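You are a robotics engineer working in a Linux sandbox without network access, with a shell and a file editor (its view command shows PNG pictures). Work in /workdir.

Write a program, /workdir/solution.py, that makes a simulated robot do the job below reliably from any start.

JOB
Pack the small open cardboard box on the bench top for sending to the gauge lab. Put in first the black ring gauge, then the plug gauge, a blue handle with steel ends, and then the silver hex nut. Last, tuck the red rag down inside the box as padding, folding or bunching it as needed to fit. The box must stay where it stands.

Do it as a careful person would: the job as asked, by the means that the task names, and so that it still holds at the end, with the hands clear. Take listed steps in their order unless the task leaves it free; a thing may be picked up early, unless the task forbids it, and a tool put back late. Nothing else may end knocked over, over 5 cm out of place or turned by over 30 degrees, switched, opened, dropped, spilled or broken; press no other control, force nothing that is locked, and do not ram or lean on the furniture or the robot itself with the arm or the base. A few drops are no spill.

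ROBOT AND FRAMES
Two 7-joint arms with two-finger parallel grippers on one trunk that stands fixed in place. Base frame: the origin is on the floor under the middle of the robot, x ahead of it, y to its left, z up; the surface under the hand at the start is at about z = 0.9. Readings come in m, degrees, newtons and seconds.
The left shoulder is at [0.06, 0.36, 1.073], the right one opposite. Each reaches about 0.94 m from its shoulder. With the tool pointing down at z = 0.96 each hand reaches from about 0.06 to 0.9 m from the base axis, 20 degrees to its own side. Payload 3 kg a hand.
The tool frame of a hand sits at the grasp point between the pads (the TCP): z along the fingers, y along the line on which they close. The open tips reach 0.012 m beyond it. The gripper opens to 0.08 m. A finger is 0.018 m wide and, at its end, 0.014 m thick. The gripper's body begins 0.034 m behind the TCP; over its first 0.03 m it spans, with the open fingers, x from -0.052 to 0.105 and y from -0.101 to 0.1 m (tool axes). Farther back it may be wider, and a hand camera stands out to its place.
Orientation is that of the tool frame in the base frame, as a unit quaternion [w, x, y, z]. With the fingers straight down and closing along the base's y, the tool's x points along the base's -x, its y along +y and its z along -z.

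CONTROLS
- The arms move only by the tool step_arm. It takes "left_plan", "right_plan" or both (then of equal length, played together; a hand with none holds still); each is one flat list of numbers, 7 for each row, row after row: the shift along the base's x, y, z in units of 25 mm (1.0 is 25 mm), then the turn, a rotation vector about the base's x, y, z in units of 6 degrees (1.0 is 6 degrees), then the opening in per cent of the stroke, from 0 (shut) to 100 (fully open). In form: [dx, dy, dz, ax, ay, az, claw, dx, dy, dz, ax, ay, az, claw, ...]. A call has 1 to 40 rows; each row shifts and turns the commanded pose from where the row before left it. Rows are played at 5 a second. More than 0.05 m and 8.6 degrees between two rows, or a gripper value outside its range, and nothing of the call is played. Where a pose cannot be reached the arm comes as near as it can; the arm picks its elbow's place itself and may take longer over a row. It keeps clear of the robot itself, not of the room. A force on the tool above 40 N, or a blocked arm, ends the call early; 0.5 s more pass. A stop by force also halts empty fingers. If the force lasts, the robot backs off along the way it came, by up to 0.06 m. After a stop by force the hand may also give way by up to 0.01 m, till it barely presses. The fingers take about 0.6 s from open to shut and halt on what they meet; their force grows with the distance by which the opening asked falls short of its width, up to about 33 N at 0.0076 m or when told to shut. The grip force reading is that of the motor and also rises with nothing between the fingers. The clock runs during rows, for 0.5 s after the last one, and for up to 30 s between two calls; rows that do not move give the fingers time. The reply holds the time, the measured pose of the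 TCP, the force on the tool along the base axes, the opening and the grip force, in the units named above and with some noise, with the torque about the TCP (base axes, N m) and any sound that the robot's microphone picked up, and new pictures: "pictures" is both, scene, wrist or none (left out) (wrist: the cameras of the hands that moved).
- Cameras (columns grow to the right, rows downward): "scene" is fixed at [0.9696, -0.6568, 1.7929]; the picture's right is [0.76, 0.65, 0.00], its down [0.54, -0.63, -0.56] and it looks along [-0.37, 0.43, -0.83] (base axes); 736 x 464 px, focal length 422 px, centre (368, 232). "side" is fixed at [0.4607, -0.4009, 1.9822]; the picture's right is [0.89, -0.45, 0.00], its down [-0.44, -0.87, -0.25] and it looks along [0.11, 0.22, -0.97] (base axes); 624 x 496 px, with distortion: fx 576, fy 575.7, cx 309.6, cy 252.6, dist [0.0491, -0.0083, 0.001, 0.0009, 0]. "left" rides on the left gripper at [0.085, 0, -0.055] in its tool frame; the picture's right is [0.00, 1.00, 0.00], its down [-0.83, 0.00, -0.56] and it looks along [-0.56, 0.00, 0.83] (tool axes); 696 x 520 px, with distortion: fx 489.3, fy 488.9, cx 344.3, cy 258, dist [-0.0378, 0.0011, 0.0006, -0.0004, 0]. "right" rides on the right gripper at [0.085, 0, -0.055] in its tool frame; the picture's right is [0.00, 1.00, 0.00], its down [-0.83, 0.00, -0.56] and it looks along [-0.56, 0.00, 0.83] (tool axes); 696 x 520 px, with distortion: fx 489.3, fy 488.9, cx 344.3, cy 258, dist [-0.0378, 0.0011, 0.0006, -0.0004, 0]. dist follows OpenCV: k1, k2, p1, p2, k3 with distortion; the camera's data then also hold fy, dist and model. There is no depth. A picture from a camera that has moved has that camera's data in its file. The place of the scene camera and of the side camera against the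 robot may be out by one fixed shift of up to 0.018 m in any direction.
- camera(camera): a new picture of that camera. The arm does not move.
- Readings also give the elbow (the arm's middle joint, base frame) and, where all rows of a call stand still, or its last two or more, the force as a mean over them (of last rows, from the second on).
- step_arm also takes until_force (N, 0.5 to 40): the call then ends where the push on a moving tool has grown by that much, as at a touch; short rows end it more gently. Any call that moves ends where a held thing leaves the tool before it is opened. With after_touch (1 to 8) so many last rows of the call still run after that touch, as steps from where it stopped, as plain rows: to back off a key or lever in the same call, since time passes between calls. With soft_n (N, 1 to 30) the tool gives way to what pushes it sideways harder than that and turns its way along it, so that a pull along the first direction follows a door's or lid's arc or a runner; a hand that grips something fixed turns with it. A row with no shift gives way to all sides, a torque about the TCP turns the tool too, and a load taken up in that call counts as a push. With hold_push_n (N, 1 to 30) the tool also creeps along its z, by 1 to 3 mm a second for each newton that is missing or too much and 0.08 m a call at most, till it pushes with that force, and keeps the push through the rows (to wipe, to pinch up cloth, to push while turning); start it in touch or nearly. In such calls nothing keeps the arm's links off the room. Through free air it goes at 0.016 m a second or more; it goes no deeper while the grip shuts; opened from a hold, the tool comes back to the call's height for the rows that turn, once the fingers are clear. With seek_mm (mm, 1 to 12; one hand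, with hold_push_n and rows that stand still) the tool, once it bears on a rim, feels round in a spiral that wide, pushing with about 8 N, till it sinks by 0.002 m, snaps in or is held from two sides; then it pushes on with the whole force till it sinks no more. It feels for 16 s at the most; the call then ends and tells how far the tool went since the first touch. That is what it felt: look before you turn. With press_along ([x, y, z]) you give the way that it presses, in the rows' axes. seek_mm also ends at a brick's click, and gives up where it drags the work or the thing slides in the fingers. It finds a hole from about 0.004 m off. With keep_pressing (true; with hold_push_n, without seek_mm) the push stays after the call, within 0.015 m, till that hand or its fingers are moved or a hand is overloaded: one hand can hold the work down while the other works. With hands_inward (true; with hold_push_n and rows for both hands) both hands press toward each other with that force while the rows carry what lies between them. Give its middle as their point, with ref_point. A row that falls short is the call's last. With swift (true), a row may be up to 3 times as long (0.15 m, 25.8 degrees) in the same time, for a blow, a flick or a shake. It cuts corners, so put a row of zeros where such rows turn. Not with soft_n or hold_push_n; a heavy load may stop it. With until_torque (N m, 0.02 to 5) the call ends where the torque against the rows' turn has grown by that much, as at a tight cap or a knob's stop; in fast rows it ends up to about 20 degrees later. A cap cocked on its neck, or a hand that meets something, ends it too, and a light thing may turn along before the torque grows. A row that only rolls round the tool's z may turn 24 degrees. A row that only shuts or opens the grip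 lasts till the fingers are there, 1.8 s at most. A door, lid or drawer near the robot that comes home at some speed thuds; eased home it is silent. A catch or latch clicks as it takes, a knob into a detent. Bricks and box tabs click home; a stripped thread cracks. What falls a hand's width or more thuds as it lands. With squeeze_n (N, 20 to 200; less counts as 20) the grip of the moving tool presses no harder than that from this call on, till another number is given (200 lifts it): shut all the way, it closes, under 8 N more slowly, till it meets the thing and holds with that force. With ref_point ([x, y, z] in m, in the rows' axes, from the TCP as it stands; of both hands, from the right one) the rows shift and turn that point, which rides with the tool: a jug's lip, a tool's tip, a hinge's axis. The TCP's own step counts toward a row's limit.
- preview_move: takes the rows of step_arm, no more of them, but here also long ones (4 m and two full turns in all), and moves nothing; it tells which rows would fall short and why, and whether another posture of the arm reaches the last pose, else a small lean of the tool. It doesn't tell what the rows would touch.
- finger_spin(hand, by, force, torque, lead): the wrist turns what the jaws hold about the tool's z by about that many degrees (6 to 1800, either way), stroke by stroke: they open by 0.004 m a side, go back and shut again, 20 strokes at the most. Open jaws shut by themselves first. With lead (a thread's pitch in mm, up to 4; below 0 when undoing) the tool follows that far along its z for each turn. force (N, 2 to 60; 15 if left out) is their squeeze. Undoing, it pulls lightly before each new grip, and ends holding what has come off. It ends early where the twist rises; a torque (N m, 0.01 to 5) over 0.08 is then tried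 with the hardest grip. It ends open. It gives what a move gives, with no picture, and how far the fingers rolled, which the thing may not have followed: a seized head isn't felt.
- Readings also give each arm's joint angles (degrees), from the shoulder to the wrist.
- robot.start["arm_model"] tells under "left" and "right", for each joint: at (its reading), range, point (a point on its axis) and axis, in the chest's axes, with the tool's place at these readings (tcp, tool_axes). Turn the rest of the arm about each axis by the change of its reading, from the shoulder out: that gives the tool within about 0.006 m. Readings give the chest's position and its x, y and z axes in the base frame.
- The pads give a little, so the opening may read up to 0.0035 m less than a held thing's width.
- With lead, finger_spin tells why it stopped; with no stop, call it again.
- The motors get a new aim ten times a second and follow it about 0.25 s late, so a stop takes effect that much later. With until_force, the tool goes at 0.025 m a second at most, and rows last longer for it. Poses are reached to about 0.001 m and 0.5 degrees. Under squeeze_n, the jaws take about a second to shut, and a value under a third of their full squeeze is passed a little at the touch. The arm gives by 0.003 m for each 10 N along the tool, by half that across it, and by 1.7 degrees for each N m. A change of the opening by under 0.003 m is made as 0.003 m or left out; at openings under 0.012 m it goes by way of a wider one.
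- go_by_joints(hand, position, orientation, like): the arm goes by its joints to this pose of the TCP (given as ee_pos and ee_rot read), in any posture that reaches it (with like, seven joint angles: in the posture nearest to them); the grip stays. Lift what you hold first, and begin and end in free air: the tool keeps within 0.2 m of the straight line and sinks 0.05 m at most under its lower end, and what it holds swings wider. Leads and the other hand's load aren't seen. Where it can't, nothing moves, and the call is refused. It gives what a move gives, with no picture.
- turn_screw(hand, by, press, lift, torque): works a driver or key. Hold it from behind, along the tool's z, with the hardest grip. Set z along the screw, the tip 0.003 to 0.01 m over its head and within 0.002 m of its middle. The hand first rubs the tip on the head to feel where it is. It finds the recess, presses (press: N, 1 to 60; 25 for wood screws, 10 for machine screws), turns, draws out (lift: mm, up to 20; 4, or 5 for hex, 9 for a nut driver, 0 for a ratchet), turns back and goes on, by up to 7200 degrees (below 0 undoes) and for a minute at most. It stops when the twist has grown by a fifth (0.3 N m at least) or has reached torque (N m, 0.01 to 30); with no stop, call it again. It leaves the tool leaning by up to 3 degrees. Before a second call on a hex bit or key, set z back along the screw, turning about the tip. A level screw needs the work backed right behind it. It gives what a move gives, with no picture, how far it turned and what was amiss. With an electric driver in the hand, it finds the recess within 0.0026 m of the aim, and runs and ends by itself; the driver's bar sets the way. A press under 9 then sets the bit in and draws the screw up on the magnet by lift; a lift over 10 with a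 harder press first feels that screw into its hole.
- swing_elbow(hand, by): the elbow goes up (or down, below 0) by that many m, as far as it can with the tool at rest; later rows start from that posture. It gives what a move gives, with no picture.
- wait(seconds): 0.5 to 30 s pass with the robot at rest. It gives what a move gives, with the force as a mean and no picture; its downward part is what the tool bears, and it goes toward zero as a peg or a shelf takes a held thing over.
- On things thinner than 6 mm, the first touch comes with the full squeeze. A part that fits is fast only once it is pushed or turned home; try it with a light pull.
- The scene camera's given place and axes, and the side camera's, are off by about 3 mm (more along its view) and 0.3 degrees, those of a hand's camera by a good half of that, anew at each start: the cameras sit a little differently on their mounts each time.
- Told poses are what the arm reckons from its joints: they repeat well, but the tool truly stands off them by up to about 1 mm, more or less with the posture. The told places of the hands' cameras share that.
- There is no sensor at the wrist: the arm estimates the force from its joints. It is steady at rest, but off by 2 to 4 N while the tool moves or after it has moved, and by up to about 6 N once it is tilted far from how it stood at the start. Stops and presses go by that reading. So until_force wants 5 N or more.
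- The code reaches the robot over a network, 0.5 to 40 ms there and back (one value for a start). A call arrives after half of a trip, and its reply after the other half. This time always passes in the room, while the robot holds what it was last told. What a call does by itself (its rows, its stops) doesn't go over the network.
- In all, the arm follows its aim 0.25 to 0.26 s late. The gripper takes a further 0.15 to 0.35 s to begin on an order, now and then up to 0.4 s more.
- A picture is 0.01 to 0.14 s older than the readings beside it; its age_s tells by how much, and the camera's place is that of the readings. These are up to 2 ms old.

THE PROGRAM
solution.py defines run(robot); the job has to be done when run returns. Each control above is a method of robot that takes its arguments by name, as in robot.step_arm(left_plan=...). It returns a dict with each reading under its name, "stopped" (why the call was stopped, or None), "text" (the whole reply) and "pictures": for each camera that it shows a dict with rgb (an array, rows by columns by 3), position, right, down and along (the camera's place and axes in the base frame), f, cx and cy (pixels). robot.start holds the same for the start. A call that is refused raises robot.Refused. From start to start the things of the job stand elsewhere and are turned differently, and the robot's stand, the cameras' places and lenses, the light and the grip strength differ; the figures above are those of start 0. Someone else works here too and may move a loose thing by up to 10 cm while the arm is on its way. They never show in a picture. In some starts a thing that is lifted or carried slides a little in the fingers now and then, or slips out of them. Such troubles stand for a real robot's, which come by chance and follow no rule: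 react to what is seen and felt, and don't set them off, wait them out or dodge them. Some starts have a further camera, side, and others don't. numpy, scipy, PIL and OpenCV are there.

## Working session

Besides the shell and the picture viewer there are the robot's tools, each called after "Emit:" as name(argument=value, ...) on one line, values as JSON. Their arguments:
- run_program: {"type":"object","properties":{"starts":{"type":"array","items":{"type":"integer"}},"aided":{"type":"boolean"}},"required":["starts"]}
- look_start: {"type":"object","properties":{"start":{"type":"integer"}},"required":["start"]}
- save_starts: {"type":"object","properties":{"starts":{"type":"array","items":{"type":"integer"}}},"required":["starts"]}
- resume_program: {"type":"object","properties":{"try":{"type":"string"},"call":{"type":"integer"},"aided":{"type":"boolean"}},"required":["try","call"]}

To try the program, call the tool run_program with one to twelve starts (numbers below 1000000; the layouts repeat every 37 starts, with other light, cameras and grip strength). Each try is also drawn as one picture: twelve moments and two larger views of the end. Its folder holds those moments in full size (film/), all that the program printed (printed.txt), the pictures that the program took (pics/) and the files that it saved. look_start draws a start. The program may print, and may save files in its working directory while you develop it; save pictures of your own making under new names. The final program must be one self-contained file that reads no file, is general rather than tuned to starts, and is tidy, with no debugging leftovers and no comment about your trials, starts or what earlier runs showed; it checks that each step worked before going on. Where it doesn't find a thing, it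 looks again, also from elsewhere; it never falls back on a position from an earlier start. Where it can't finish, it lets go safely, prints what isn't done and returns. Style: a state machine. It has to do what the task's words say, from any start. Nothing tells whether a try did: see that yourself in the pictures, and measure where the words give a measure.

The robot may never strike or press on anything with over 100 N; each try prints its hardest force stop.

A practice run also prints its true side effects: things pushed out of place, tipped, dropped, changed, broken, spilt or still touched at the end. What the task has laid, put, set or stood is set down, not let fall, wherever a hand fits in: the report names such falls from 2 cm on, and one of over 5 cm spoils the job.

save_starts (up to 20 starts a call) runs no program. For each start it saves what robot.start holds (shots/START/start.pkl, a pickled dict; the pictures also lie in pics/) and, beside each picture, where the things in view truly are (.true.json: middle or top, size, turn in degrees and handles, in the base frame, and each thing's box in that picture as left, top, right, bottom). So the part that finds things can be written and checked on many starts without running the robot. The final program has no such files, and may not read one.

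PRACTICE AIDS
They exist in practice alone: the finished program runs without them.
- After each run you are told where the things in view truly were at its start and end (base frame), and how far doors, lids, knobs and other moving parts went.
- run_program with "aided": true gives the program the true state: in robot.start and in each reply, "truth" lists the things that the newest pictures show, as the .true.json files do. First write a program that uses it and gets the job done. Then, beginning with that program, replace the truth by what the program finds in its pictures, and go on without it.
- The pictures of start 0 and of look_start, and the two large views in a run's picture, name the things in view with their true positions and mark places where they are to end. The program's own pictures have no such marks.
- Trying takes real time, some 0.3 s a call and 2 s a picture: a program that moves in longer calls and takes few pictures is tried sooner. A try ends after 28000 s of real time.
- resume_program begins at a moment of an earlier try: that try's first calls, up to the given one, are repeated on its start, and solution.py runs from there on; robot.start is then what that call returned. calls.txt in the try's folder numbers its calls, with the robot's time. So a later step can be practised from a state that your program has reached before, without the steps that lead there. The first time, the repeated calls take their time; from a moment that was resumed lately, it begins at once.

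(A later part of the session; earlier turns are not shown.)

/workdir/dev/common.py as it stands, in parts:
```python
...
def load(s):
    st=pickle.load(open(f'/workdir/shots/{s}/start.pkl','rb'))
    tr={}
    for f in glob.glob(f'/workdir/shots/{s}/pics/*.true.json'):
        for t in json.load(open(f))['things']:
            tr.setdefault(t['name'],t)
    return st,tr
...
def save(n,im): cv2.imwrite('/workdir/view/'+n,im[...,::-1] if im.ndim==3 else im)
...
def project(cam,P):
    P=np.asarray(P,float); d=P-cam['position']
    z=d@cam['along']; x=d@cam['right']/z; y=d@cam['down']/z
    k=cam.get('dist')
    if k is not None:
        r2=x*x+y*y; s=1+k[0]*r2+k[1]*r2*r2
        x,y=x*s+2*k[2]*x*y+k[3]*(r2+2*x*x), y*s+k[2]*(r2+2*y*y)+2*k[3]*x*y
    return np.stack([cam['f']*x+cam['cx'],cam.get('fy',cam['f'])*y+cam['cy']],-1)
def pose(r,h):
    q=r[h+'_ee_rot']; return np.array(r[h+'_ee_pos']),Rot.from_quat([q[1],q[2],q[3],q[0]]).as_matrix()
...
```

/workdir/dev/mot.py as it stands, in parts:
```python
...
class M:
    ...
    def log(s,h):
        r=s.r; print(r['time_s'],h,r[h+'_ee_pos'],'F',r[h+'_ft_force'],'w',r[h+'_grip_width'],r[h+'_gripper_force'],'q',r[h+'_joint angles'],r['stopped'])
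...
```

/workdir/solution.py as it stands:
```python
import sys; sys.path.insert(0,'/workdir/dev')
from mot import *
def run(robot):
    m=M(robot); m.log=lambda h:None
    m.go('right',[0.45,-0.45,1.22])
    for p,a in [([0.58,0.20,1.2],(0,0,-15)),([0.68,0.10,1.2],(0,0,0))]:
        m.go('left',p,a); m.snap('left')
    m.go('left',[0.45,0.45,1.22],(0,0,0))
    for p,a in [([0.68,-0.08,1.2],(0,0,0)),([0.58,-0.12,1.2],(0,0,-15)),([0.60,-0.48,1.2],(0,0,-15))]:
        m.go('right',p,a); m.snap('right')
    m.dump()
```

View /workdir/view/a.png

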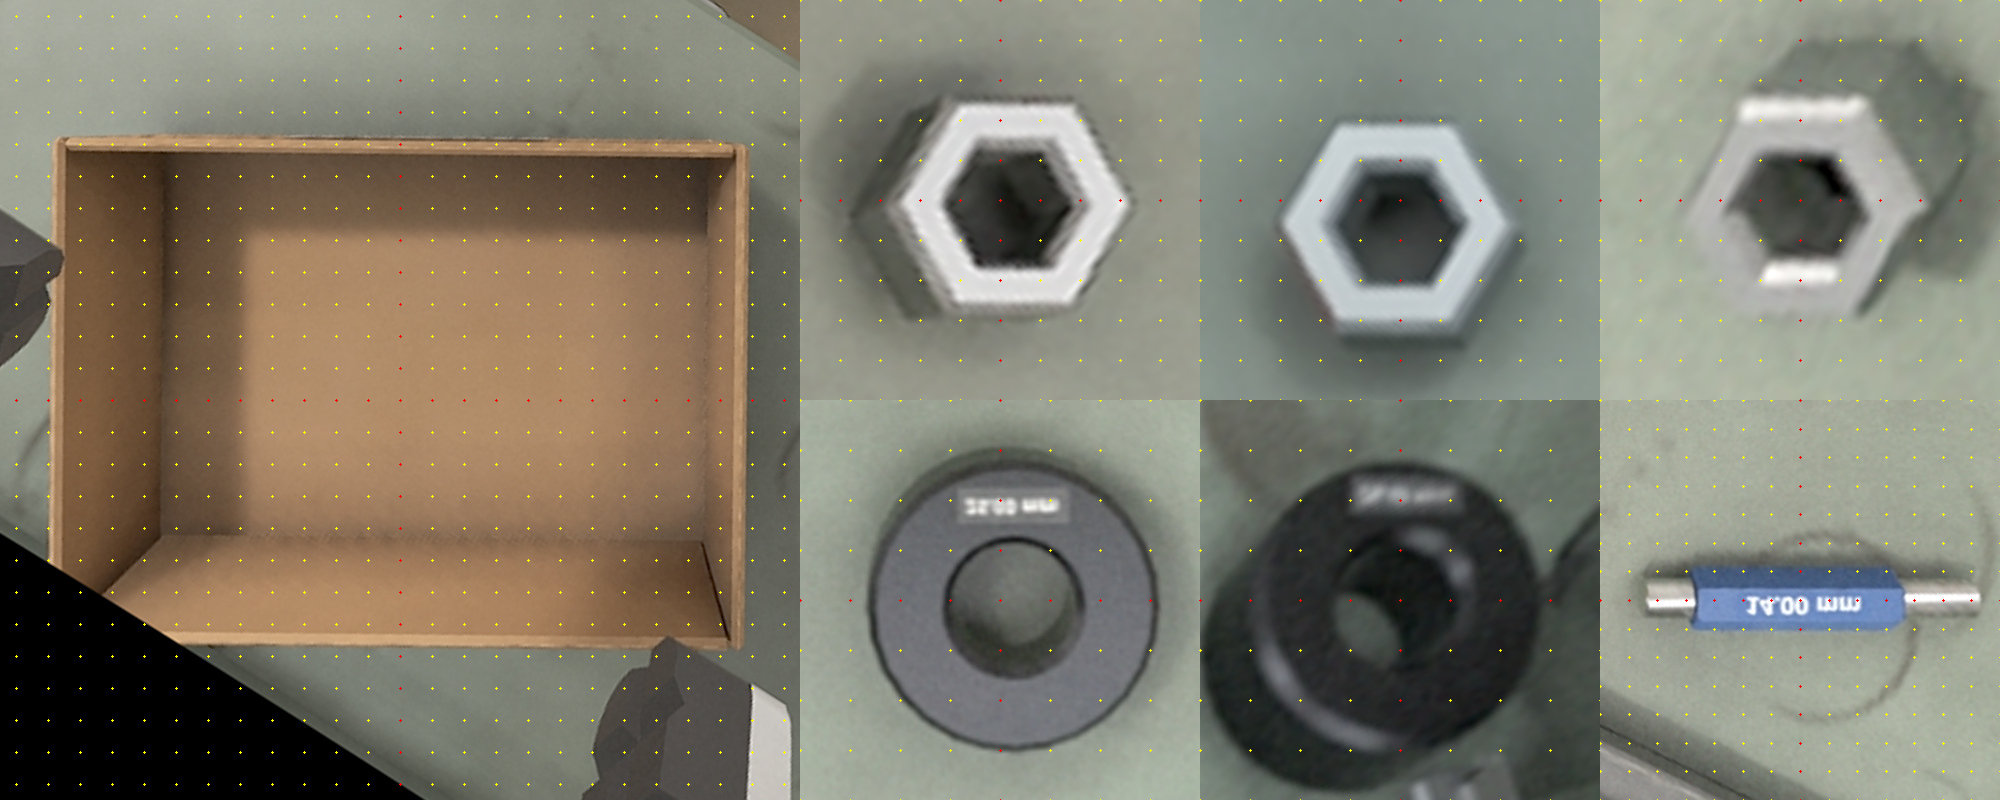

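View /workdir/view/b.png

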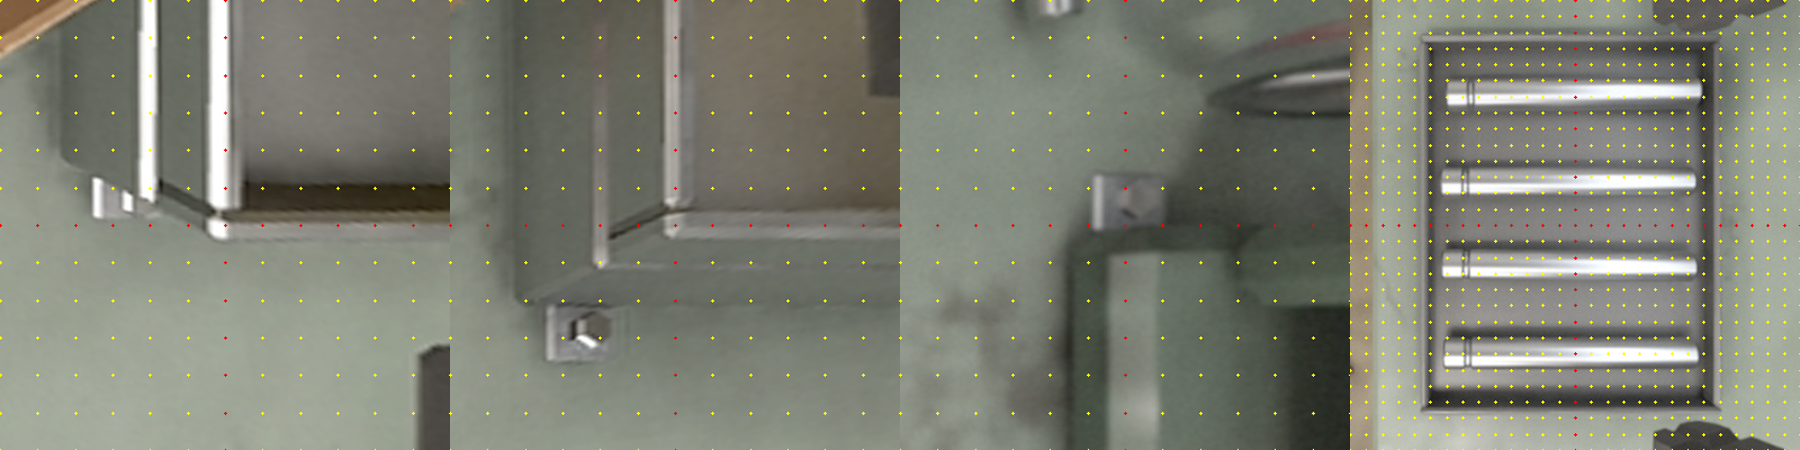

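```bash
cd /workdir
cd dev; cat > p1_head.py <<'E'
"""Pack the ring gauge, the plug gauge, the hex nut and the rag into the shipping box.

The hand cameras find the parts and the equipment round them by their known shapes.
Each grasp and each set-down is chosen among many hand poses for reach and clearance.
A part that the right hand cannot take from straight above is first brought nearer.
Lengths are in metres and angles in degrees, in the base frame unless said otherwise.
"""
import itertools
from dataclasses import dataclass, replace

import cv2
import numpy as np
from scipy.spatial import ConvexHull
from scipy.spatial.transform import Rotation

BENCH = 0.9
UP = np.array([0.0, 0.0, 1.0])
STROKE = 0.08

RING, PLUG, NUT, RAG, BOX = "ring gauge", "plug gauge", "hex nut", "rag", "box"
TESTER, TRAY, PAN = "run-out tester", "parts tray", "crack tester"
PARTS = (RING, PLUG, NUT)

BOX_HALF = np.array([0.11, 0.08])
BOX_WALL = 0.004
BOX_FLOOR = BENCH + BOX_WALL
BOX_RIM = BENCH + 0.07
RAG_SIDE = 0.2
HEIGHT = {RING: 0.02, PLUG: 0.019, NUT: 0.015}
WIDTH = {RING: 0.059, PLUG: 0.022, NUT: 0.027}
HANDLE_HALF = 0.036
PLUG_HALF = 0.062


# ---------------------------------------------------------------- geometry

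def turn(yaw):
    """The rotation by yaw about the vertical."""
    return Rotation.from_euler("z", yaw, degrees=True).as_matrix()


def wrap(angle, period=360.0):
    return (angle + period / 2) % period - period / 2


def polygon(radius, sides):
    angle = np.linspace(0, 2 * np.pi, sides + 1)
    return radius * np.column_stack([np.cos(angle), np.sin(angle)])


def rectangle(half_x, half_y):
    return np.array([(1, 1), (-1, 1), (-1, -1), (1, -1), (1, 1)]) * [half_x, half_y]


def at_height(points, z):
    points = np.asarray(points, float)
    return np.concatenate([points, np.full(points.shape[:-1] + (1,), z)], axis=-1)


def corners(xs, ys, zs):
    return np.array(list(itertools.product(xs, ys, zs)), float)


@dataclass(frozen=True)
class Spot:
    """Where a thing stands: the middle of its foot and its turn about the vertical."""
    x: float
    y: float
    yaw: float = 0.0
    z: float = BENCH

    @property
    def xy(self):
        return np.array([self.x, self.y])

    @property
    def foot(self):
        return np.array([self.x, self.y, self.z])

    def to_base(self, points):
        return np.asarray(points) @ turn(self.yaw).T + self.foot

    def to_own(self, points):
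        return (np.asarray(points) - self.foot) @ turn(self.yaw)

    def distance(self, other):
        return float(np.linalg.norm(self.xy - other.xy))


E
cat > p3_see.py <<'E'
# ---------------------------------------------------------------- seeing

OUTLINES = {
    RING: [(0.02, polygon(0.0285, 48)), (0.02, polygon(0.0135, 24))],
    NUT: [(0.015, polygon(0.0148, 6)), (0.015, polygon(0.009, 6))],
    BOX: [(0.07, rectangle(*BOX_HALF - 0.0005)), (0.07, rectangle(*BOX_HALF - 0.0045))],
    TRAY: [(0.024, rectangle(0.094, 0.119)), (0.024, rectangle(0.089, 0.114))],
    TESTER: [(0.0, [(-0.02, -0.12), (-0.05, -0.12), (-0.05, 0.12), (-0.02, 0.12)]),
             (0.025, [(-0.043, -0.115), (-0.043, 0.115)]),
             (0.078, [(-0.015, -0.095), (0.05, -0.095)]),
             (0.078, [(-0.015, 0.095), (0.05, 0.095)]),
             (0.07, [(-0.04, -0.16), (0.04, -0.16)]),
             (0.07, [(-0.04, -0.15), (0.04, -0.15)])],
    PAN: [(0.045, [(0.0, -0.2), (0.0, 0.0), (0.2, 0.0)]),
          (0.045, [(0.006, -0.2), (0.006, -0.006), (0.2, -0.006)]),
          (0.0, [(0.0, -0.2), (0.0, 0.0)])],
}
SYMMETRY = {NUT: 60, BOX: 180, TRAY: 180}


class View:
    """A hand camera's picture, in colours relative to the bench top, the hand masked out."""

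    def __init__(self, picture, solids, bench_colour=None):
        self.camera = picture
        self.origin = np.asarray(picture["position"], float)
        self.axes = np.array([picture["right"], picture["down"], picture["along"]], float)
        rgb = picture["rgb"].astype(np.float32) + 10
        free = np.ones(rgb.shape[:2], np.uint8)
        for vertices in solids:
            cv2.fillConvexPoly(free, cv2.convexHull(self.project(vertices).astype(np.int32)), 0)
        self.free = cv2.erode(free, np.ones((15, 15), np.uint8))
        self.bench_colour = self.commonest_green(rgb) if bench_colour is None else bench_colour
        self.tones = np.log(rgb / self.bench_colour)

    def commonest_green(self, rgb):
        pixels = rgb[self.free > 0][::11]
        green = np.log(pixels[:, 1] ** 2 / pixels[:, 0] / pixels[:, 2])
        return np.median(pixels[(green > 0.08) & (np.abs(np.log(pixels[:, 0] / pixels[:, 2])) < 0.35)], axis=0)

    def project(self, points):
        x, y, z = np.moveaxis((np.asarray(points) - self.origin) @ self.axes.T, -1, 0)
        z = np.maximum(z, 1e-3)
        x, y = np.clip(x / z, -1.5, 1.5), np.clip(y / z, -1.5, 1.5)
        k1, k2, p1, p2 = self.camera.get("dist", np.zeros(4))[:4]
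        r2 = x * x + y * y
        scale = 1 + k1 * r2 + k2 * r2 * r2
        u = x * scale + 2 * p1 * x * y + p2 * (r2 + 2 * x * x)
        v = y * scale + p1 * (r2 + 2 * y * y) + 2 * p2 * x * y
        f = self.camera["f"]
        return np.stack([f * u + self.camera["cx"], self.camera.get("fy", f) * v + self.camera["cy"]], -1)

    def sample(self, points, blur=0.0):
        """The tones at a 2-D array of points, and whether each point is in the picture."""
        u, v = np.moveaxis(self.project(points).astype(np.float32), -1, 0)
        tones = cv2.GaussianBlur(self.tones, (0, 0), blur) if blur > 0.5 else self.tones
        return (cv2.remap(tones, u, v, cv2.INTER_LINEAR, borderMode=cv2.BORDER_REPLICATE),
                cv2.remap(self.free, u, v, cv2.INTER_NEAREST) > 0)

    def from_above(self, grid, z):
        """The picture laid on the level z, as seen from straight above."""
        distance = np.linalg.norm([*grid.centre, z] - self.origin)
        return self.sample(at_height(grid.points, z), 0.4 * grid.cell * self.camera["f"] / distance)


class Grid:
    """Square cells round a centre; rows run along x and columns along y."""

    def __init__(self, centre, half, cell):
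        self.centre, self.cell = np.asarray(centre, float), cell
        steps = np.arange(-round(half / cell), round(half / cell) + 1) * cell
        self.points = self.centre + np.stack(np.meshgrid(steps, steps, indexing="ij"), -1)

    def within(self, half):
        return np.abs(self.points - self.centre).max(-1) <= half


def redness(tones):
    return tones[..., 0] - tones[..., 1]


def blueness(tones):
    return tones[..., 2] - tones[..., 1]


def is_red(tones):
    return (redness(tones) > 0.5) & (redness(tones) + 3.0 * blueness(tones) > 0.55)


def is_blue(tones):
    return (blueness(tones) > 0.3) & (blueness(tones) - redness(tones) > 0.45)


def is_card(tones):
    return (redness(tones) > 0.25) & (blueness(tones) < -0.08) & ~is_red(tones)


def is_black(tones):
    return (tones[..., 1] < -0.3) & (blueness(tones) > 0.04) & (np.abs(redness(tones) - 0.1) < 0.22)


def is_steel(tones):
    return (tones[..., 1] > -0.6) & (blueness(tones) > 0.04) & (np.abs(redness(tones) - 0.1) < 0.18)


def is_bench(tones):
    return (np.hypot(redness(tones), blueness(tones)) < 0.09) & (np.abs(tones[..., 1]) < 0.7)


FACES = {
    RING: (at_height(polygon(0.021, 24), 0.02), is_black),
    NUT: (at_height(polygon(0.011, 24), 0.015), is_steel),
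    BOX: (corners(np.linspace(-0.09, 0.09, 9), np.linspace(-0.06, 0.06, 7), [0.07]),
          lambda tones: is_card(tones) | is_red(tones)),
    TRAY: (corners(np.linspace(-0.07, 0.07, 5), np.linspace(-0.1, 0.1, 11), [0.024]),
           lambda tones: blueness(tones) > 0.04),
}


def edge_field(tones, seen, cell):
    """Edge direction, doubled, as two channels; near unit length on clear edges of any contrast."""
    tones = cv2.GaussianBlur(tones, (0, 0), 0.8)
    layers = np.dstack([tones[..., 1], 1.5 * redness(tones), 1.5 * blueness(tones)])
    gx, gy = np.gradient(layers, axis=(0, 1))
    energy = (gx * gx + gy * gy).sum(-1)
    faint = min(0.03, 25 * cell) ** 2
    norm = np.maximum(energy, 1.5 * cv2.GaussianBlur(energy, (0, 0), max(1.5, 0.0015 / cell))) + faint
    return np.dstack([(gx * gx - gy * gy).sum(-1), (2 * gx * gy).sum(-1)]) * (seen / norm)[..., None]


def edge_kernel(line, yaw, cell, radius):
    """The edge field that a polyline should leave, and the polyline's length."""
    line = np.asarray(line) @ turn(yaw)[:2, :2].T
    kernel = np.zeros((2 * radius + 1, 2 * radius + 1, 2), np.float32)
    for a, b in zip(line, line[1:]):
        length = np.linalg.norm(b - a)
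        count = int(2 * length / cell) + 1
        cells = np.rint((a + np.outer((np.arange(count) + 0.5) / count, b - a)) / cell).astype(int) + radius
        doubled = 2 * np.arctan2(*(b - a)[::-1]) + np.pi
        np.add.at(kernel, tuple(cells.T), np.array([np.cos(doubled), np.sin(doubled)]) * length / count)
    return kernel, np.linalg.norm(np.diff(line, axis=0), axis=1).sum()


def match(view, name, near, reach, cell, yaws, count=1):
    """The best fits of a thing's outline within reach of a spot, as (score, spot)."""
    outline = OUTLINES[name]
    size = max(np.linalg.norm(line, axis=1).max() for _, line in outline)
    grid = Grid(near.xy, reach + size + 4 * cell, cell)
    fields = {z: edge_field(*view.from_above(grid, near.z + z), cell) for z in {z for z, _ in outline}}
    best = np.zeros(grid.points.shape[:2])
    best_yaw = np.zeros_like(best)
    for yaw in yaws:
        kernels = [(z, *edge_kernel(line, yaw, cell, int(size / cell) + 2)) for z, line in outline]
        score = np.zeros_like(best)
        for level, field in fields.items():
            kernel = sum(k for z, k, _ in kernels if z == level)
            for i in (0, 1):
                score += cv2.filter2D(field[..., i], -1, kernel[..., i], borderType=cv2.BORDER_CONSTANT)
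        score *= grid.within(reach) / sum(length for _, _, length in kernels)
        best_yaw[score > best] = yaw
        best = np.maximum(best, score)
    fits = []
    for _ in range(count):
        peak = np.unravel_index(best.argmax(), best.shape)
        fits.append((best[peak], Spot(*grid.points[peak], best_yaw[peak], near.z)))
        best[np.linalg.norm(grid.points - grid.points[peak], axis=-1) < size / 2] = 0
    return fits


def face_share(view, name, spot):
    """How much of a thing's upper face has the thing's colour."""
    if name not in FACES:
        return 1.0
    points, has_colour = FACES[name]
    tones, seen = view.sample(spot.to_base(points)[None], 1.0)
    return has_colour(tones)[seen].sum() / max(seen.sum(), 0.5 * seen.size)


def find_outline(view, name, near, reach):
    """Fits of a thing's outline and colour, coarse then fine, as (score, spot)."""
    small = name in PARTS
    cell, step = (0.001, 10) if small else (0.0025, 3)
    yaws = np.arange(0, SYMMETRY.get(name, 1), step)
    fits = []
    for score, spot in match(view, name, near, reach, cell, yaws, count=4):
        if score > 0.08 and face_share(view, name, spot) > 0.45:
            fine = np.linspace(-0.6, 0.6, 7) * step if name in SYMMETRY else np.zeros(1)
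            fits += match(view, name, spot, 2.5 * cell, 0.0005 if small else 0.0008, spot.yaw + fine)
    return fits


def blobs(mask, grid, close):
    """The cell centres of each patch of a mask, gaps up to close being bridged."""
    size = int(close / grid.cell) | 1
    mask = cv2.morphologyEx(mask.astype(np.uint8), cv2.MORPH_OPEN, np.ones((3, 3), np.uint8))
    mask = cv2.morphologyEx(mask, cv2.MORPH_CLOSE, np.ones((size, size), np.uint8))
    count, labels = cv2.connectedComponents(mask)
    return [grid.points[labels == i] for i in range(1, count)]


def find_plug(view, near, reach):
    """Blue patches of the handle's size, as (score, spot)."""
    grid = Grid(near.xy, reach + PLUG_HALF, 0.001)
    tones, seen = view.from_above(grid, near.z + HEIGHT[PLUG] / 2)
    fits = []
    for points in blobs(is_blue(tones) & seen, grid, 0.009):
        if len(points) < 500:
            continue
        axes = np.linalg.svd(points - points.mean(0), full_matrices=False)[2]
        low, high = np.percentile(points @ axes.T, [1, 99], axis=0)
        length, width = high - low
        if 0.012 < width < 0.03:
            yaw = np.degrees(np.arctan2(axes[0, 1], axes[0, 0]))
            score = 1 - abs(length - 2 * HANDLE_HALF) / 0.02
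            fits.append((score, Spot(*(low + high) / 2 @ axes, yaw, near.z)))
    return fits


def find(view, name, near, reach):
    return find_plug(view, near, reach) if name == PLUG else find_outline(view, name, near, reach)


E
cat > p2_hand.py <<'E'
# ---------------------------------------------------------------- the hand's shape

class Solid:
    """A convex body; distances are taken to its face planes, so they err on the safe side."""

    def __init__(self, *vertices):
        self.vertices = np.vstack(vertices)
        self.planes = np.unique(ConvexHull(self.vertices).equations.round(6), axis=0)

    def distance(self, points):
        return (points @ self.planes[:, :3].T + self.planes[:, 3]).max(1).min(initial=1.0)


def finger_solids(opening):
    solids = []
    for side in (-1, 1):
        def slab(half_x, inner, outer, z):
            return corners((-half_x, half_x), side * (opening / 2 + np.array([inner, outer])), [z])
        solids.append(Solid(slab(0.009, 0, 0.014, 0.012), slab(0.009, 0, 0.015, -0.005)))
        solids.append(Solid(slab(0.009, 0, 0.015, -0.005), slab(0.011, 0.004, 0.026, -0.022),
                            slab(0.011, 0.004, 0.026, -0.034)))
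    return solids
E
cat > build.py <<'E'
import glob
open('/workdir/dev/sol.py','w').write(''.join(open(f).read() for f in sorted(glob.glob('/workdir/dev/p[0-9]_*.py'))))
E
cat > tp.py <<'E'
import build, sol, sys, time
from common import *
from sol import *
def views(s):
    st,tr=load(s); out=[]
    L=[(st,dict(st['pictures'][h],name=h)) for h in ('left','right')]
    f=glob.glob(f'../runs/004_start{s}/shots.pkl')
    if f: L=pickle.load(open(f[0],'rb'))+L
    col={}
    for r,p in L:
        P,R=pose(r,p['name']); v=View(p,[x.vertices@R.T+P for x in finger_solids(0.08)],col.get(p['name'])); col.setdefault(p['name'],v.bench_colour); out.append(v)
    off=np.array(tr['shop rag']['centre'][:2])-[0.683,-0.152]
    T={n:(np.array(tr[k]['centre'][:2]),tr[k]['yaw']) for n,k in((RING,RING),(NUT,NUT),(PLUG,PLUG),(BOX,'shipping box'))}
    T[TESTER]=(off+[.9,.18],0);T[TRAY]=(off+[.63,.4],0);T[PAN]=(off+[.823,-.339],0)
    return out,T
if __name__=='__main__':
    for n in sys.argv[1].split(','):
        n=getattr(sol,n); t0=time.time(); print(n)
        for s in (2,4,5,6,8,15,16,18) if len(sys.argv)<3 else range(20):
            V,T=views(s); good=[];bad=[]
            for i,v in enumerate(V):
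                for sc,sp in find(v,n,Spot(0.75,v.origin[1]),0.33):
                    e=sp.xy-T[n][0]
                    if np.linalg.norm(e)<0.012: good.append(f"{i}:{sc:.2f}({e[0]*1e3:.0f},{e[1]*1e3:.0f},{wrap(sp.yaw-T[n][1],{RING:1e-3,PLUG:180}.get(n,SYMMETRY.get(n,360))):.0f})")
                    else: bad.append((round(float(sc),2),i,sp.xy.round(2).tolist()))
            print(' ',s,' '.join(good),'BAD',sorted(bad)[::-1][:2])
        print(time.time()-t0)
E
python3 tp.py RING,NUT,PLUG,BOX,TESTER,TRAY,PAN
```

```text
ring gauge
  2 0:0.66(0,-1,0) 1:0.79(2,-3,0) 2:0.72(1,1,0) 3:0.62(-1,-2,0) 5:0.65(0,-3,0) BAD []
  4 0:0.67(-4,6,-0) 1:0.35(1,2,-0) 2:0.34(2,1,-0) 5:0.62(-2,4,-0) 6:0.34(2,-0,-0) BAD [(0.36, 6, [0.62, -0.05]), (0.28, 3, [0.61, -0.05])]
  5 0:0.29(-0,-0,-0) 1:0.49(0,0,-0) 2:0.52(-1,-4,-0) 5:0.46(-0,-1,-0) BAD [(0.49, 5, [0.89, 0.1]), (0.4, 1, [0.89, 0.1])]
  6 0:0.64(-3,1,0) 1:0.64(-1,1,0) 2:0.43(-1,2,0) 3:0.33(0,2,0) 5:0.67(-2,1,0) BAD [(0.4, 2, [0.79, 0.17]), (0.31, 1, [0.79, 0.17])]
  8 0:0.68(-7,5,-0) 1:0.77(-5,2,-0) 2:0.69(-5,-5,-0) 5:0.74(-8,1,-0) BAD [(0.32, 0, [0.8, 0.08]), (0.3, 2, [0.8, 0.05])]
  15 1:0.66(-6,-1,0) 2:0.48(-2,-1,0) 3:0.46(-1,-2,0) 5:0.62(-8,-1,0) BAD [(0.45, 5, [0.84, -0.0]), (0.39, 3, [0.85, -0.01])]
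  16 1:0.60(-2,1,-0) 2:0.59(-1,-2,-0) 3:0.38(-6,-3,-0) 5:0.62(-7,2,-0) BAD [(0.47, 5, [0.88, -0.03]), (0.45, 2, [0.89, -0.04])]
  18 1:0.55(-3,-0,0) 2:0.63(-1,0,0) 3:0.35(-5,-0,0) 5:0.54(-3,1,0) 6:0.51(-3,-2,0) BAD [(0.48, 5, [0.9, -0.03]), (0.43, 6, [0.89, -0.05])]
10.789123058319092
hex nut
  2 1:0.63(1,-3,1) 1:0.37(-6,-2,-1) 2:0.68(0,1,1) 3:0.60(-1,0,1) 5:0.62(0,-2,1) BAD [(0.33, 0, [0.61, 0.32]), (0.31, 1, [0.68, 0.07])]
  4 3:0.90(1,-1,0) 6:0.71(2,2,0) BAD [(0.36, 0, [0.6, 0.27]), (0.33, 5, [0.61, 0.22])]
  5 0:0.52(0,0,1) 1:0.54(0,-0,-1) 2:0.57(0,-3,1) 5:0.54(-1,-0,1) BAD [(0.35, 0, [0.66, 0.32]), (0.32, 1, [0.66, 0.21])]
  6 0:0.65(-1,3,1) 1:0.66(1,2,1) 2:0.59(-2,1,1) 3:0.78(0,2,1) 5:0.67(0,2,1) 6:0.61(0,4,1) BAD [(0.34, 5, [0.66, 0.32]), (0.27, 5, [0.66, 0.42])]
  8 0:0.83(-3,2,0) 1:0.67(-1,0,0) 2:0.71(-3,-2,0) 3:0.74(-3,-2,0) 5:0.80(-4,0,0) BAD [(0.4, 5, [0.65, 0.27]), (0.4, 0, [0.65, 0.32])]
  15 0:0.91(-3,-1,0) 3:0.34(0,1,-2) 5:0.83(-5,-1,0) BAD [(0.39, 0, [0.61, 0.26]), (0.33, 0, [0.6, 0.32])]
  16 0:0.35(-1,5,-2) 3:0.87(-1,-3,0) 5:0.72(-2,2,0) 5:0.31(-8,5,16) 6:0.65(-2,-3,0) BAD [(0.35, 0, [0.61, 0.26]), (0.34, 4, [0.9, -0.4])]
  18 0:0.56(-1,-0,0) 1:0.61(-2,1,0) 5:0.73(-2,-1,0) BAD [(0.4, 4, [0.9, -0.34]), (0.34, 6, [0.9, -0.36])]
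26.872698307037354
plug gauge
  2 1:0.94(3,-2,3) 2:0.90(2,6,1) 3:0.91(-1,6,-6) 6:0.99(1,9,-1) BAD []
  4 1:0.89(-0,-5,1) 2:0.98(5,-2,-1) 3:0.96(4,-3,-3) 5:0.93(-2,-4,1) BAD [(-0.37, 6, [0.86, 0.03])]
  5 0:0.87(1,-0,0) 1:0.99(-1,-0,1) 2:0.92(-2,-1,1) 5:0.91(1,-1,1) BAD [(-0.88, 3, [0.73, 0.11])]
  6 0:-0.24(-6,5,-8) 1:0.89(7,-5,2) 2:0.99(9,-2,1) 3:-0.48(-6,7,-27) 5:0.77(7,-5,1) BAD []
  8 2:0.84(-2,3,-1) 6:0.91(-1,4,-4) BAD [(-0.76, 5, [0.95, -0.16])]
  15 0:0.99(5,-2,-2) 1:0.90(4,-1,-1) 2:0.95(7,-1,0) 3:1.00(9,-1,-0) 5:0.99(5,-0,-2) 6:0.93(8,-0,1) BAD []
  16 0:0.91(-5,4,2) 1:0.96(-2,2,2) 2:0.89(-2,4,-1) 5:0.99(-5,3,3) BAD []
  18 0:0.94(-2,-3,-1) 1:0.92(-4,-2,-1) 2:0.99(0,-2,0) 5:0.90(-4,-4,-1) BAD []
2.5364770889282227
box
  2 4:0.69(0,1,-0) 6:0.78(0,1,-0) BAD [(0.2, 6, [0.69, -0.25]), (0.2, 3, [0.69, -0.21])]
  4 4:0.62(4,-1,0) 6:0.46(0,-1,1) BAD [(0.31, 4, [0.66, -0.47]), (0.29, 4, [0.66, -0.32])]
  5 4:0.63(0,-3,-0) BAD [(0.34, 4, [0.66, -0.59]), (0.21, 2, [0.75, -0.25])]
  6 4:0.61(3,2,0) 6:0.55(-1,-2,-0) BAD [(0.31, 4, [0.67, -0.51]), (0.3, 6, [0.61, -0.44])]
  8 4:0.87(-3,-3,-0) 6:0.68(-5,-1,-0) BAD [(0.35, 6, [0.75, -0.49]), (0.24, 4, [0.66, -0.57])]
  15 4:0.62(-1,-1,0) 6:0.67(-1,-2,-0) BAD [(0.27, 4, [0.73, -0.58]), (0.22, 5, [0.69, -0.18])]
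  16 4:0.91(-1,-2,-0) 6:0.80(-2,-0,-0) BAD [(0.4, 6, [0.62, -0.42]), (0.36, 4, [0.73, -0.5])]
  18 4:0.73(-2,-0,0) 6:0.64(1,2,0) BAD [(0.32, 4, [0.73, -0.47]), (0.31, 4, [0.6, -0.49])]
65.16236233711243
run-out tester
  2 1:0.48(9,-3,0) BAD [(0.53, 1, [1.06, 0.14]), (0.48, 5, [0.59, 0.14])]
  4 1:0.42(4,1,0) BAD [(0.54, 1, [1.05, 0.08]), (0.46, 5, [1.07, 0.06])]
  5  BAD [(0.6, 3, [0.64, 0.01]), (0.53, 0, [0.68, 0.36])]
  6  BAD [(0.57, 0, [0.64, 0.35]), (0.55, 0, [0.64, 0.23])]
  8  BAD [(0.59, 3, [0.64, 0.01]), (0.55, 0, [0.63, 0.27])]
  15  BAD [(0.55, 1, [1.05, 0.14]), (0.53, 5, [0.58, 0.21])]
  16 1:0.43(7,1,0) BAD [(0.51, 1, [1.05, 0.14]), (0.47, 0, [0.63, 0.4])]
  18 5:0.42(6,-2,0) BAD [(0.54, 6, [0.92, -0.51]), (0.54, 5, [1.05, 0.17])]
47.271366119384766
parts tray
  2 0:0.56(-4,-9,0) BAD [(0.36, 5, [0.68, 0.38]), (0.35, 5, [0.66, 0.31])]
  4 0:0.49(-5,2,1) 5:0.50(-3,-0,-1) BAD [(0.36, 1, [0.99, 0.08]), (0.32, 0, [0.68, 0.38])]
  5 0:0.44(-2,-1,-1) 5:0.49(-1,-0,-1) BAD [(0.38, 1, [0.73, 0.28]), (0.36, 0, [0.7, 0.37])]
  6  BAD [(0.49, 5, [0.72, 0.38]), (0.39, 0, [0.7, 0.37])]
  8 0:0.48(-5,1,1) 5:0.55(-6,-4,-1) BAD [(0.43, 1, [0.73, 0.28]), (0.36, 4, [0.71, -0.31])]
  15 0:0.57(-9,-6,0) BAD [(0.39, 5, [0.67, 0.38]), (0.34, 5, [0.65, 0.31])]
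  16 0:0.47(-4,-1,1) BAD [(0.51, 5, [0.68, 0.33]), (0.41, 1, [0.99, 0.14])]
  18  BAD [(0.37, 0, [0.66, 0.37]), (0.36, 5, [0.68, 0.38])]
78.7244062423706
crack tester
  2  BAD [(0.57, 5, [0.54, 0.21]), (0.56, 0, [0.55, 0.22])]
  4  BAD [(0.54, 0, [0.55, 0.18]), (0.52, 0, [0.49, 0.27])]
  5  BAD [(0.64, 0, [0.58, 0.31]), (0.59, 3, [0.58, 0.14])]
  6 6:0.50(4,-4,0) BAD [(0.63, 0, [0.58, 0.27]), (0.57, 0, [0.58, 0.45])]
  8  BAD [(0.64, 0, [0.58, 0.31]), (0.59, 0, [0.58, 0.18])]
  15 4:0.31(0,-8,0) BAD [(0.54, 0, [0.55, 0.35]), (0.54, 0, [0.55, 0.22])]
  16 4:0.36(0,-7,0) 6:0.54(-0,-4,0) BAD [(0.54, 0, [0.55, 0.22]), (0.53, 0, [0.55, 0.43])]
  18 2:0.13(-5,-2,0) 4:0.37(-1,-9,0) 6:0.76(-0,-1,0) BAD [(0.6, 0, [0.55, 0.27]), (0.54, 0, [0.55, 0.4])]
36.744481563568115
```

```bash
cd /workdir/dev; python3 -c "
from common import *
ims=[];acc=[]
for s in range(20):
    st,tr=load(s)
    for h in ('left','right'):
        c=st['pictures'][h]; p,R=pose(st,h)
        y=np.arange(-0.07,0.07,0.0001); z=np.arange(0.02,-0.03,-0.0001)
        Y,Z=np.meshgrid(y,z); P=p+0.009*R[:,0]+Y[...,None]*R[:,1]+Z[...,None]*R[:,2]
        m=project(c,P).astype(np.float32); im=cv2.remap(c['rgb'],m[...,0],m[...,1],cv2.INTER_CUBIC); acc.append(im)
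        if s<2: print(c['f'],c['cx'],c['cy'],((c['position']-p)@R).round(4),st[h+'_grip_width'])
def g(im):
    im=(255*(im/255.)**0.6).astype(np.uint8)
    for a in range(0,1400,50):
        for b in range(0,500,50): cv2.circle(im,(a,b),1,(255,255,0) if (a-700)%100 or b%100 else (255,0,0),-1)
    return im
save('a.png',np.vstack([g(acc[1]),g(acc[12]),g(np.median(acc,0))]))"
```

```text
489.3 344.3 258.0 [ 0.0854  0.     -0.0551] 0.0801
489.3 344.3 258.0 [ 0.085   0.     -0.0555] 0.0801
489.3 344.3 258.0 [ 0.0848  0.0005 -0.0553] 0.0801
489.3 344.3 258.0 [ 0.085  -0.0002 -0.0555] 0.0801
```

View /workdir/view/a.png

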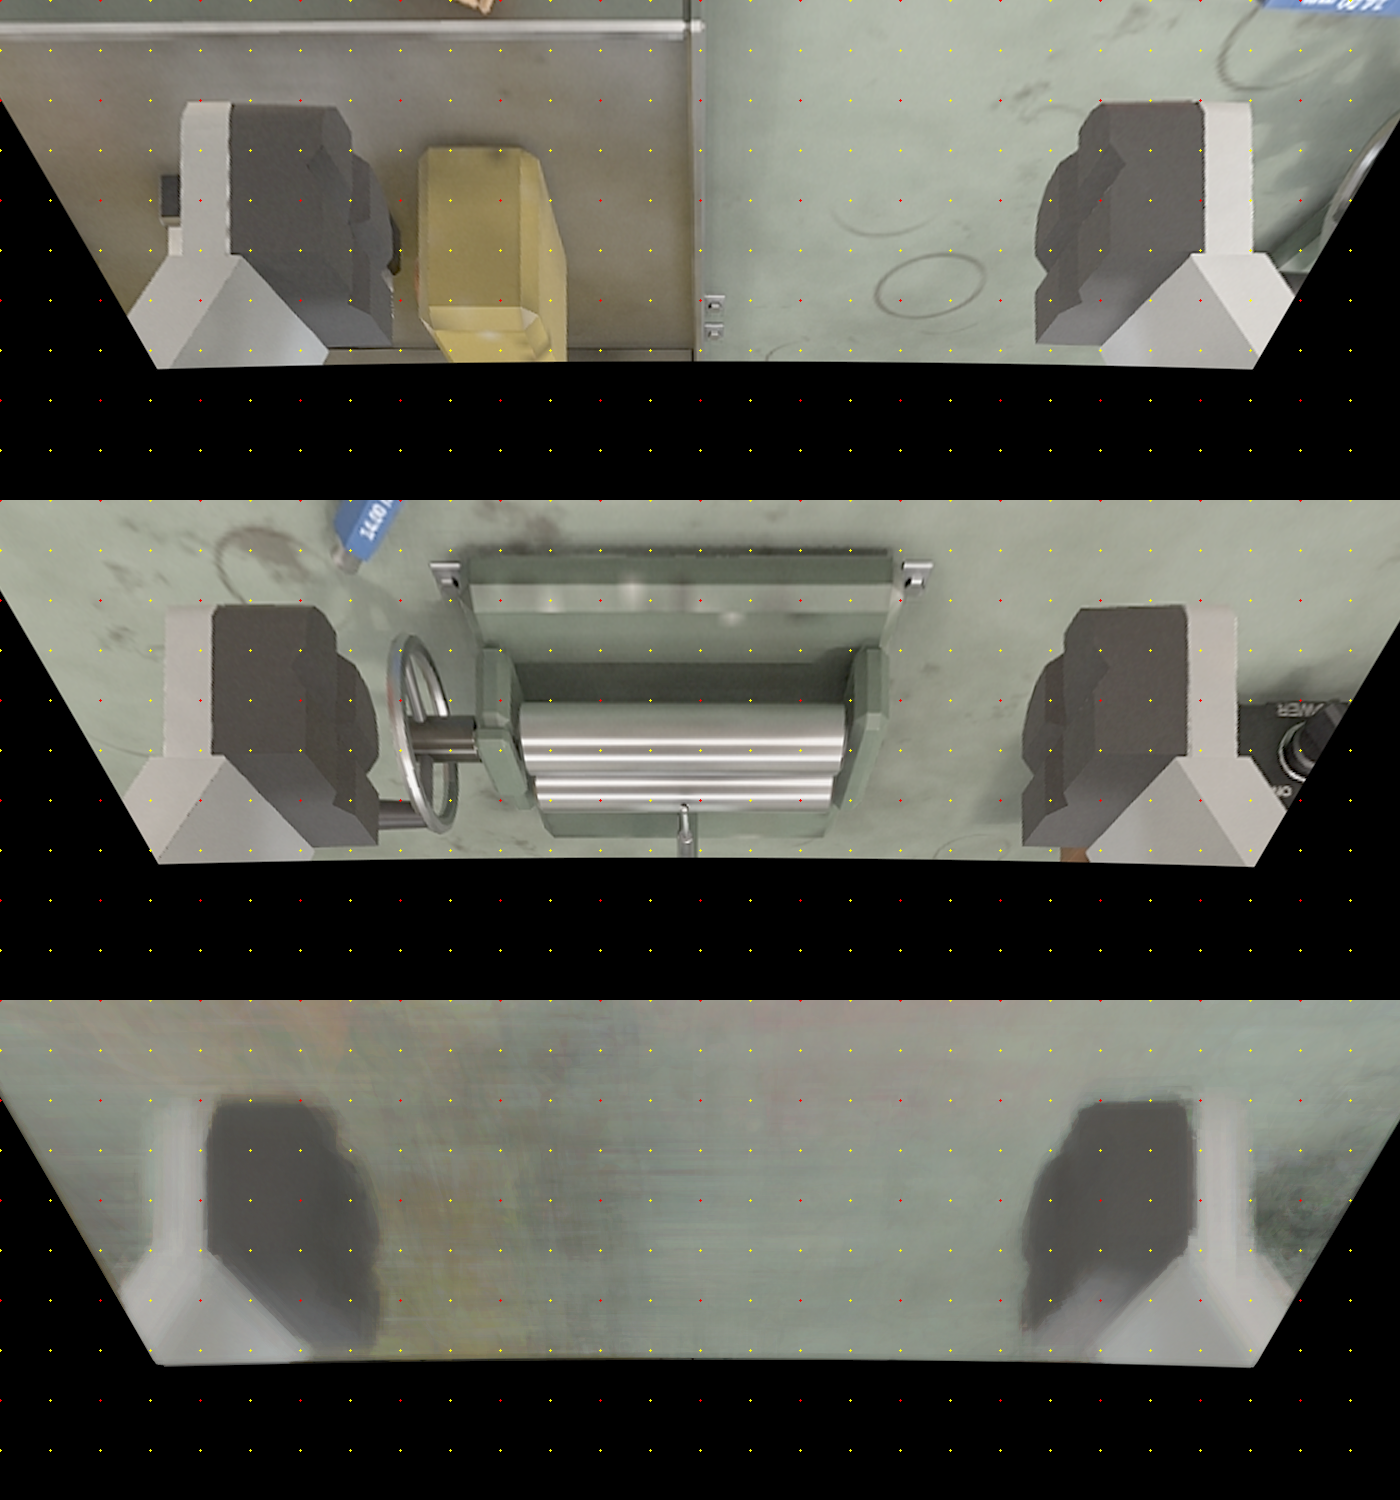

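```bash
cd /workdir/dev; python3 - <<'E'
src=open('p3_see.py').read()
i=src.index('class View:'); j=src.index('FACES = {'); k=src.index('def edge_field'); l=src.index('def match('); m=src.index('def blobs(')
view=src[i:j]; edge=src[k:l]; rest=src[m:]
view=view.replace('''    def __init__(self, picture, solids, bench_colour=None):
        self.camera = picture
        self.origin = np.asarray(picture["position"], float)
''','''    def __init__(self, picture, solids, bench_colour=None, shift=0.0):
        self.camera = picture
        self.origin = np.asarray(picture["position"], float) + shift
''')
view=view.replace('''def is_bench(tones):''','''def is_bright_steel(tones):
    return (tones[..., 1] > -0.2) & (blueness(tones) > 0.03) & (np.abs(redness(tones) - 0.1) < 0.15)


def is_grey(tones):
    return (blueness(tones) > 0.05) & (np.abs(redness(tones) - 0.1) < 0.15)


def is_green(tones):
    return redness(tones) + blueness(tones) < 0.1


def is_box_inside(tones):
    return is_card(tones) | is_red(tones)


def is_bench(tones):''')
templates='''@dataclass(frozen=True)
class Template:
    """A thing's edges, as (height, polyline), and its faces, as (height, contours, colour test)."""
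    edges: list
    faces: list
    period: float = 0.0


ROLLERS = rectangle(0.03, 0.085) + [0.02, 0.0]
TEMPLATES = {
    RING: Template(
        edges=[(0.019, polygon(0.029, 48)), (0.02, polygon(0.0135, 24)), (0.001, polygon(0.029, 48))],
        faces=[(0.02, [polygon(0.027, 24), polygon(0.016, 24)], is_black),
               (0.002, [polygon(0.027, 24), polygon(0.017, 24)], is_dark)]),
    NUT: Template(
        edges=[(0.015, polygon(0.0148, 6)), (0.015, polygon(0.009, 6))],
        faces=[(0.015, [polygon(0.0135, 6), polygon(0.0105, 6)], is_steel)], period=60),
    BOX: Template(
        edges=[(0.07, rectangle(*BOX_HALF - 0.0005)), (0.07, rectangle(*BOX_HALF - 0.0045))],
        faces=[(0.07, [rectangle(*BOX_HALF), rectangle(*BOX_HALF - 0.015)], is_box_inside)], period=180),
    TRAY: Template(
        edges=[(0.024, rectangle(0.094, 0.119)), (0.024, rectangle(0.089, 0.114))],
        faces=[(0.024, [rectangle(0.09, 0.115), rectangle(0.07, 0.095)], is_grey),
               (0.012, [rectangle(0.135, 0.16), rectangle(0.11, 0.135)], is_green)], period=180),
    TESTER: Template(
        edges=[(0.0, [(-0.035, -0.12), (-0.05, -0.12), (-0.05, 0.12), (-0.035, 0.12)]),
               (0.078, [(-0.015, -0.095), (0.05, -0.095)]), (0.078, [(-0.015, 0.095), (0.05, 0.095)]),
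               (0.078, [(-0.018, -0.095), (-0.018, 0.095)])],
        faces=[(0.078, [ROLLERS], is_grey),
               (0.078, [rectangle(0.03, 0.006) + [0.02, -0.107], rectangle(0.03, 0.006) + [0.02, 0.107],
                        rectangle(0.015, 0.09) + [-0.04, 0.0]], is_green)]),
}

# Edges on the camera's side of an open finger, as (y, z) in the tool frame.
FINGER_EDGES = [((0.0492, -0.0045), (0.0492, 0.009)), ((0.041, 0.0098), (0.048, 0.0098)),
                ((0.047, -0.0063), (0.0405, -0.0128))]


def mount_error(picture, position, rotation):
    """How far a hand camera sits from its told place, in tool axes, from its view of the open fingers."""
    view = View(picture, [], bench_colour=np.ones(3, np.float32))
    edges = np.array([[(0.009, side * y, z) for y, z in edge] for edge in FINGER_EDGES for side in (-1, 1)])
    along = edges[:, 1] - edges[:, 0]
    points = edges[:, None, 0] + np.linspace(0, 1, 8)[None, :, None] * along[:, None]
    across = np.cross(along, [1, 0, 0])
    across *= 0.0003 / np.linalg.norm(across, axis=1, keepdims=True)
    error = np.zeros(3)
    for step, count in ((0.0006, 12), (0.00015, 5)):
        steps = np.arange(-count, count + 1) * step
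        trials = error + corners(steps, steps, steps)
        sides = []
        for offset in (across, -across):
            moved = (points + offset[:, None]).reshape(1, -1, 3) - trials[:, None]
            sides.append(view.sample(moved @ rotation.T + position, 1.2)[0][..., 1])
        contrast = np.abs((sides[0] - sides[1]).reshape(len(trials), len(edges), -1).mean(2))
        error = trials[np.sqrt(contrast).sum(1).argmax()]
    return error


'''
view=view.replace('''def is_black(tones):''','''def is_dark(tones):
    return tones[..., 1] < -0.3


def is_black(tones):''').replace('(tones[..., 1] < -0.3) & (blueness(tones) > 0.04)','is_dark(tones) & (blueness(tones) > 0.04)')
match='''def face_kernel(contours, yaw, cell, radius):
    kernel = np.zeros((2 * radius + 1, 2 * radius + 1), np.uint8)
    cells = [np.rint(16 * ((c @ turn(yaw)[:2, :2].T)[:, ::-1] / cell + radius)).astype(np.int32) for c in contours]
    cv2.fillPoly(kernel, cells, 1, shift=4)
    return kernel.astype(np.float32) / kernel.sum()


def correlate(image, kernel):
    return cv2.filter2D(image.astype(np.float32), -1, kernel, borderType=cv2.BORDER_CONSTANT)


def match(view, template, near, reach, cell, yaws, count=1):
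    """The best fits of a template within reach of a spot, as (score, spot)."""
    lines = [line for _, line in template.edges] + [c for _, contours, _ in template.faces for c in contours]
    radius = int(max(np.linalg.norm(line, axis=1).max() for line in lines) / cell) + 2
    grid = Grid(near.xy, reach + (radius + 2) * cell, cell)
    levels = {z: view.from_above(grid, near.z + z) for z in {f[0] for f in template.edges + template.faces}}
    fields = {z: edge_field(*levels[z], cell) for z in {z for z, _ in template.edges}}
    votes = [(test(levels[z][0]) - 0.5) * levels[z][1] for z, _, test in template.faces]
    best = np.zeros(grid.points.shape[:2])
    best_yaw = np.zeros_like(best)
    for yaw in yaws:
        kernels = [(z, *edge_kernel(line, yaw, cell, radius)) for z, line in template.edges]
        score = np.zeros_like(best)
        for level, field in fields.items():
            kernel = sum(k for z, k, _ in kernels if z == level)
            score += correlate(field[..., 0], kernel[..., 0]) + correlate(field[..., 1], kernel[..., 1])
        score *= grid.within(reach) / sum(length for _, _, length in kernels)
        for vote, (_, contours, _) in zip(votes, template.faces):
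            share = 0.5 + correlate(vote, face_kernel(contours, yaw, cell, radius))
            score *= np.clip((share - 0.3) / 0.5, 0, 1)
        best_yaw[score > best] = yaw
        best = np.maximum(best, score)
    fits = []
    for _ in range(count):
        peak = np.unravel_index(best.argmax(), best.shape)
        fits.append((best[peak], Spot(*grid.points[peak], best_yaw[peak], near.z)))
        best[np.linalg.norm(grid.points - grid.points[peak], axis=-1) < radius * cell / 2] = 0
    return fits


def find_template(view, name, near, reach):
    """Fits of a thing's template, coarse then fine, as (score, spot)."""
    template = TEMPLATES[name]
    cell, fine_cell, step = (0.001, 0.0005, 10) if name in PARTS else (0.003, 0.0008, 4)
    yaws = np.arange(0, max(template.period, 1), step)
    fine_yaws = np.linspace(-0.6, 0.6, 7) * step if template.period else np.zeros(1)
    fits = []
    for score, spot in match(view, template, near, reach, cell, yaws, count=3):
        if score > 0.12:
            fits += match(view, template, spot, 2.5 * cell, fine_cell, spot.yaw + fine_yaws)
    return fits


'''
rest=rest.replace('find_outline','find_template')
open('p3_see.py','w').write('# ---------------------------------------------------------------- seeing\n\n'+view+templates+edge+match+rest)
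t=open('tp.py').read()
t=t.replace("""P,R=pose(r,p['name']); v=View(p,[x.vertices@R.T+P for x in finger_solids(0.08)],col.get(p['name']))""","""P,R=pose(r,p['name']); e=err.setdefault(p['name'],mount_error(p,P,R)); v=View(p,[x.vertices@R.T+P for x in finger_solids(0.08)],col.get(p['name']),R@e)""").replace("col={}","col={}; err={}").replace("def views(s):","import functools\n@functools.cache\ndef views(s):")
open('tp.py','w').write(t)
E
python3 -c "
from tp import *
for s in (2,5,8,16):
    L=pickle.load(open(f'../runs/004_start{s}/shots.pkl','rb'))
    print(s,[(mount_error(p,*pose(r,p['name']))*1e3).round(1).tolist() for r,p in L])
E=np.array([mount_error(load(s)[0]['pictures'][h],*pose(load(s)[0],h)) for s in range(20) for h in ('left','right')])*1e3
print(E.mean(0),E.std(0),abs(E).max(0))
"; python3 tp.py RING,NUT,BOX,TESTER,TRAY
```

```text
2 [[0.7, 1.2, 0.9], [0.4, 1.3, 1.3], [-0.2, -0.6, 0.2], [-0.2, -0.3, -0.2], [-0.2, -0.7, 0.2]]
5 [[-0.7, 1.5, 2.8], [-0.6, 2.1, 2.6], [1.2, 1.6, 1.8], [1.3, 2.1, 2.0], [0.7, 1.6, 1.6]]
8 [[0.9, -1.3, -3.0], [0.9, -1.8, -3.1], [-1.3, 1.2, 0.7], [-1.6, 1.2, 0.9], [-1.5, 1.0, 1.0]]
16 [[0.3, 0.0, -2.0], [0.4, -0.2, -2.0], [-0.2, 0.6, 0.9], [-0.2, 0.7, 0.3], [-0.2, 0.9, 0.7]]
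[-0.31875  0.0525   0.55875] [1.13008227 0.97762148 1.76209703] [3.45 1.95 4.8 ]
ring gaugeTraceback (most recent call last):
  File "/workdir/dev/tp.py", line 26, in <module>
    if np.linalg.norm(e)<0.012: good.append(f"{i}:{sc:.2f}({e[0]*1e3:.0f},{e[1]*1e3:.0f},{wrap(sp.yaw-T[n][1],{RING:1e-3,PLUG:180}.get(n,SYMMETRY.get(n,360))):.0f})")
                                                                                                                                         ^^^^^^^^
NameError: name 'SYMMETRY' is not defined
```

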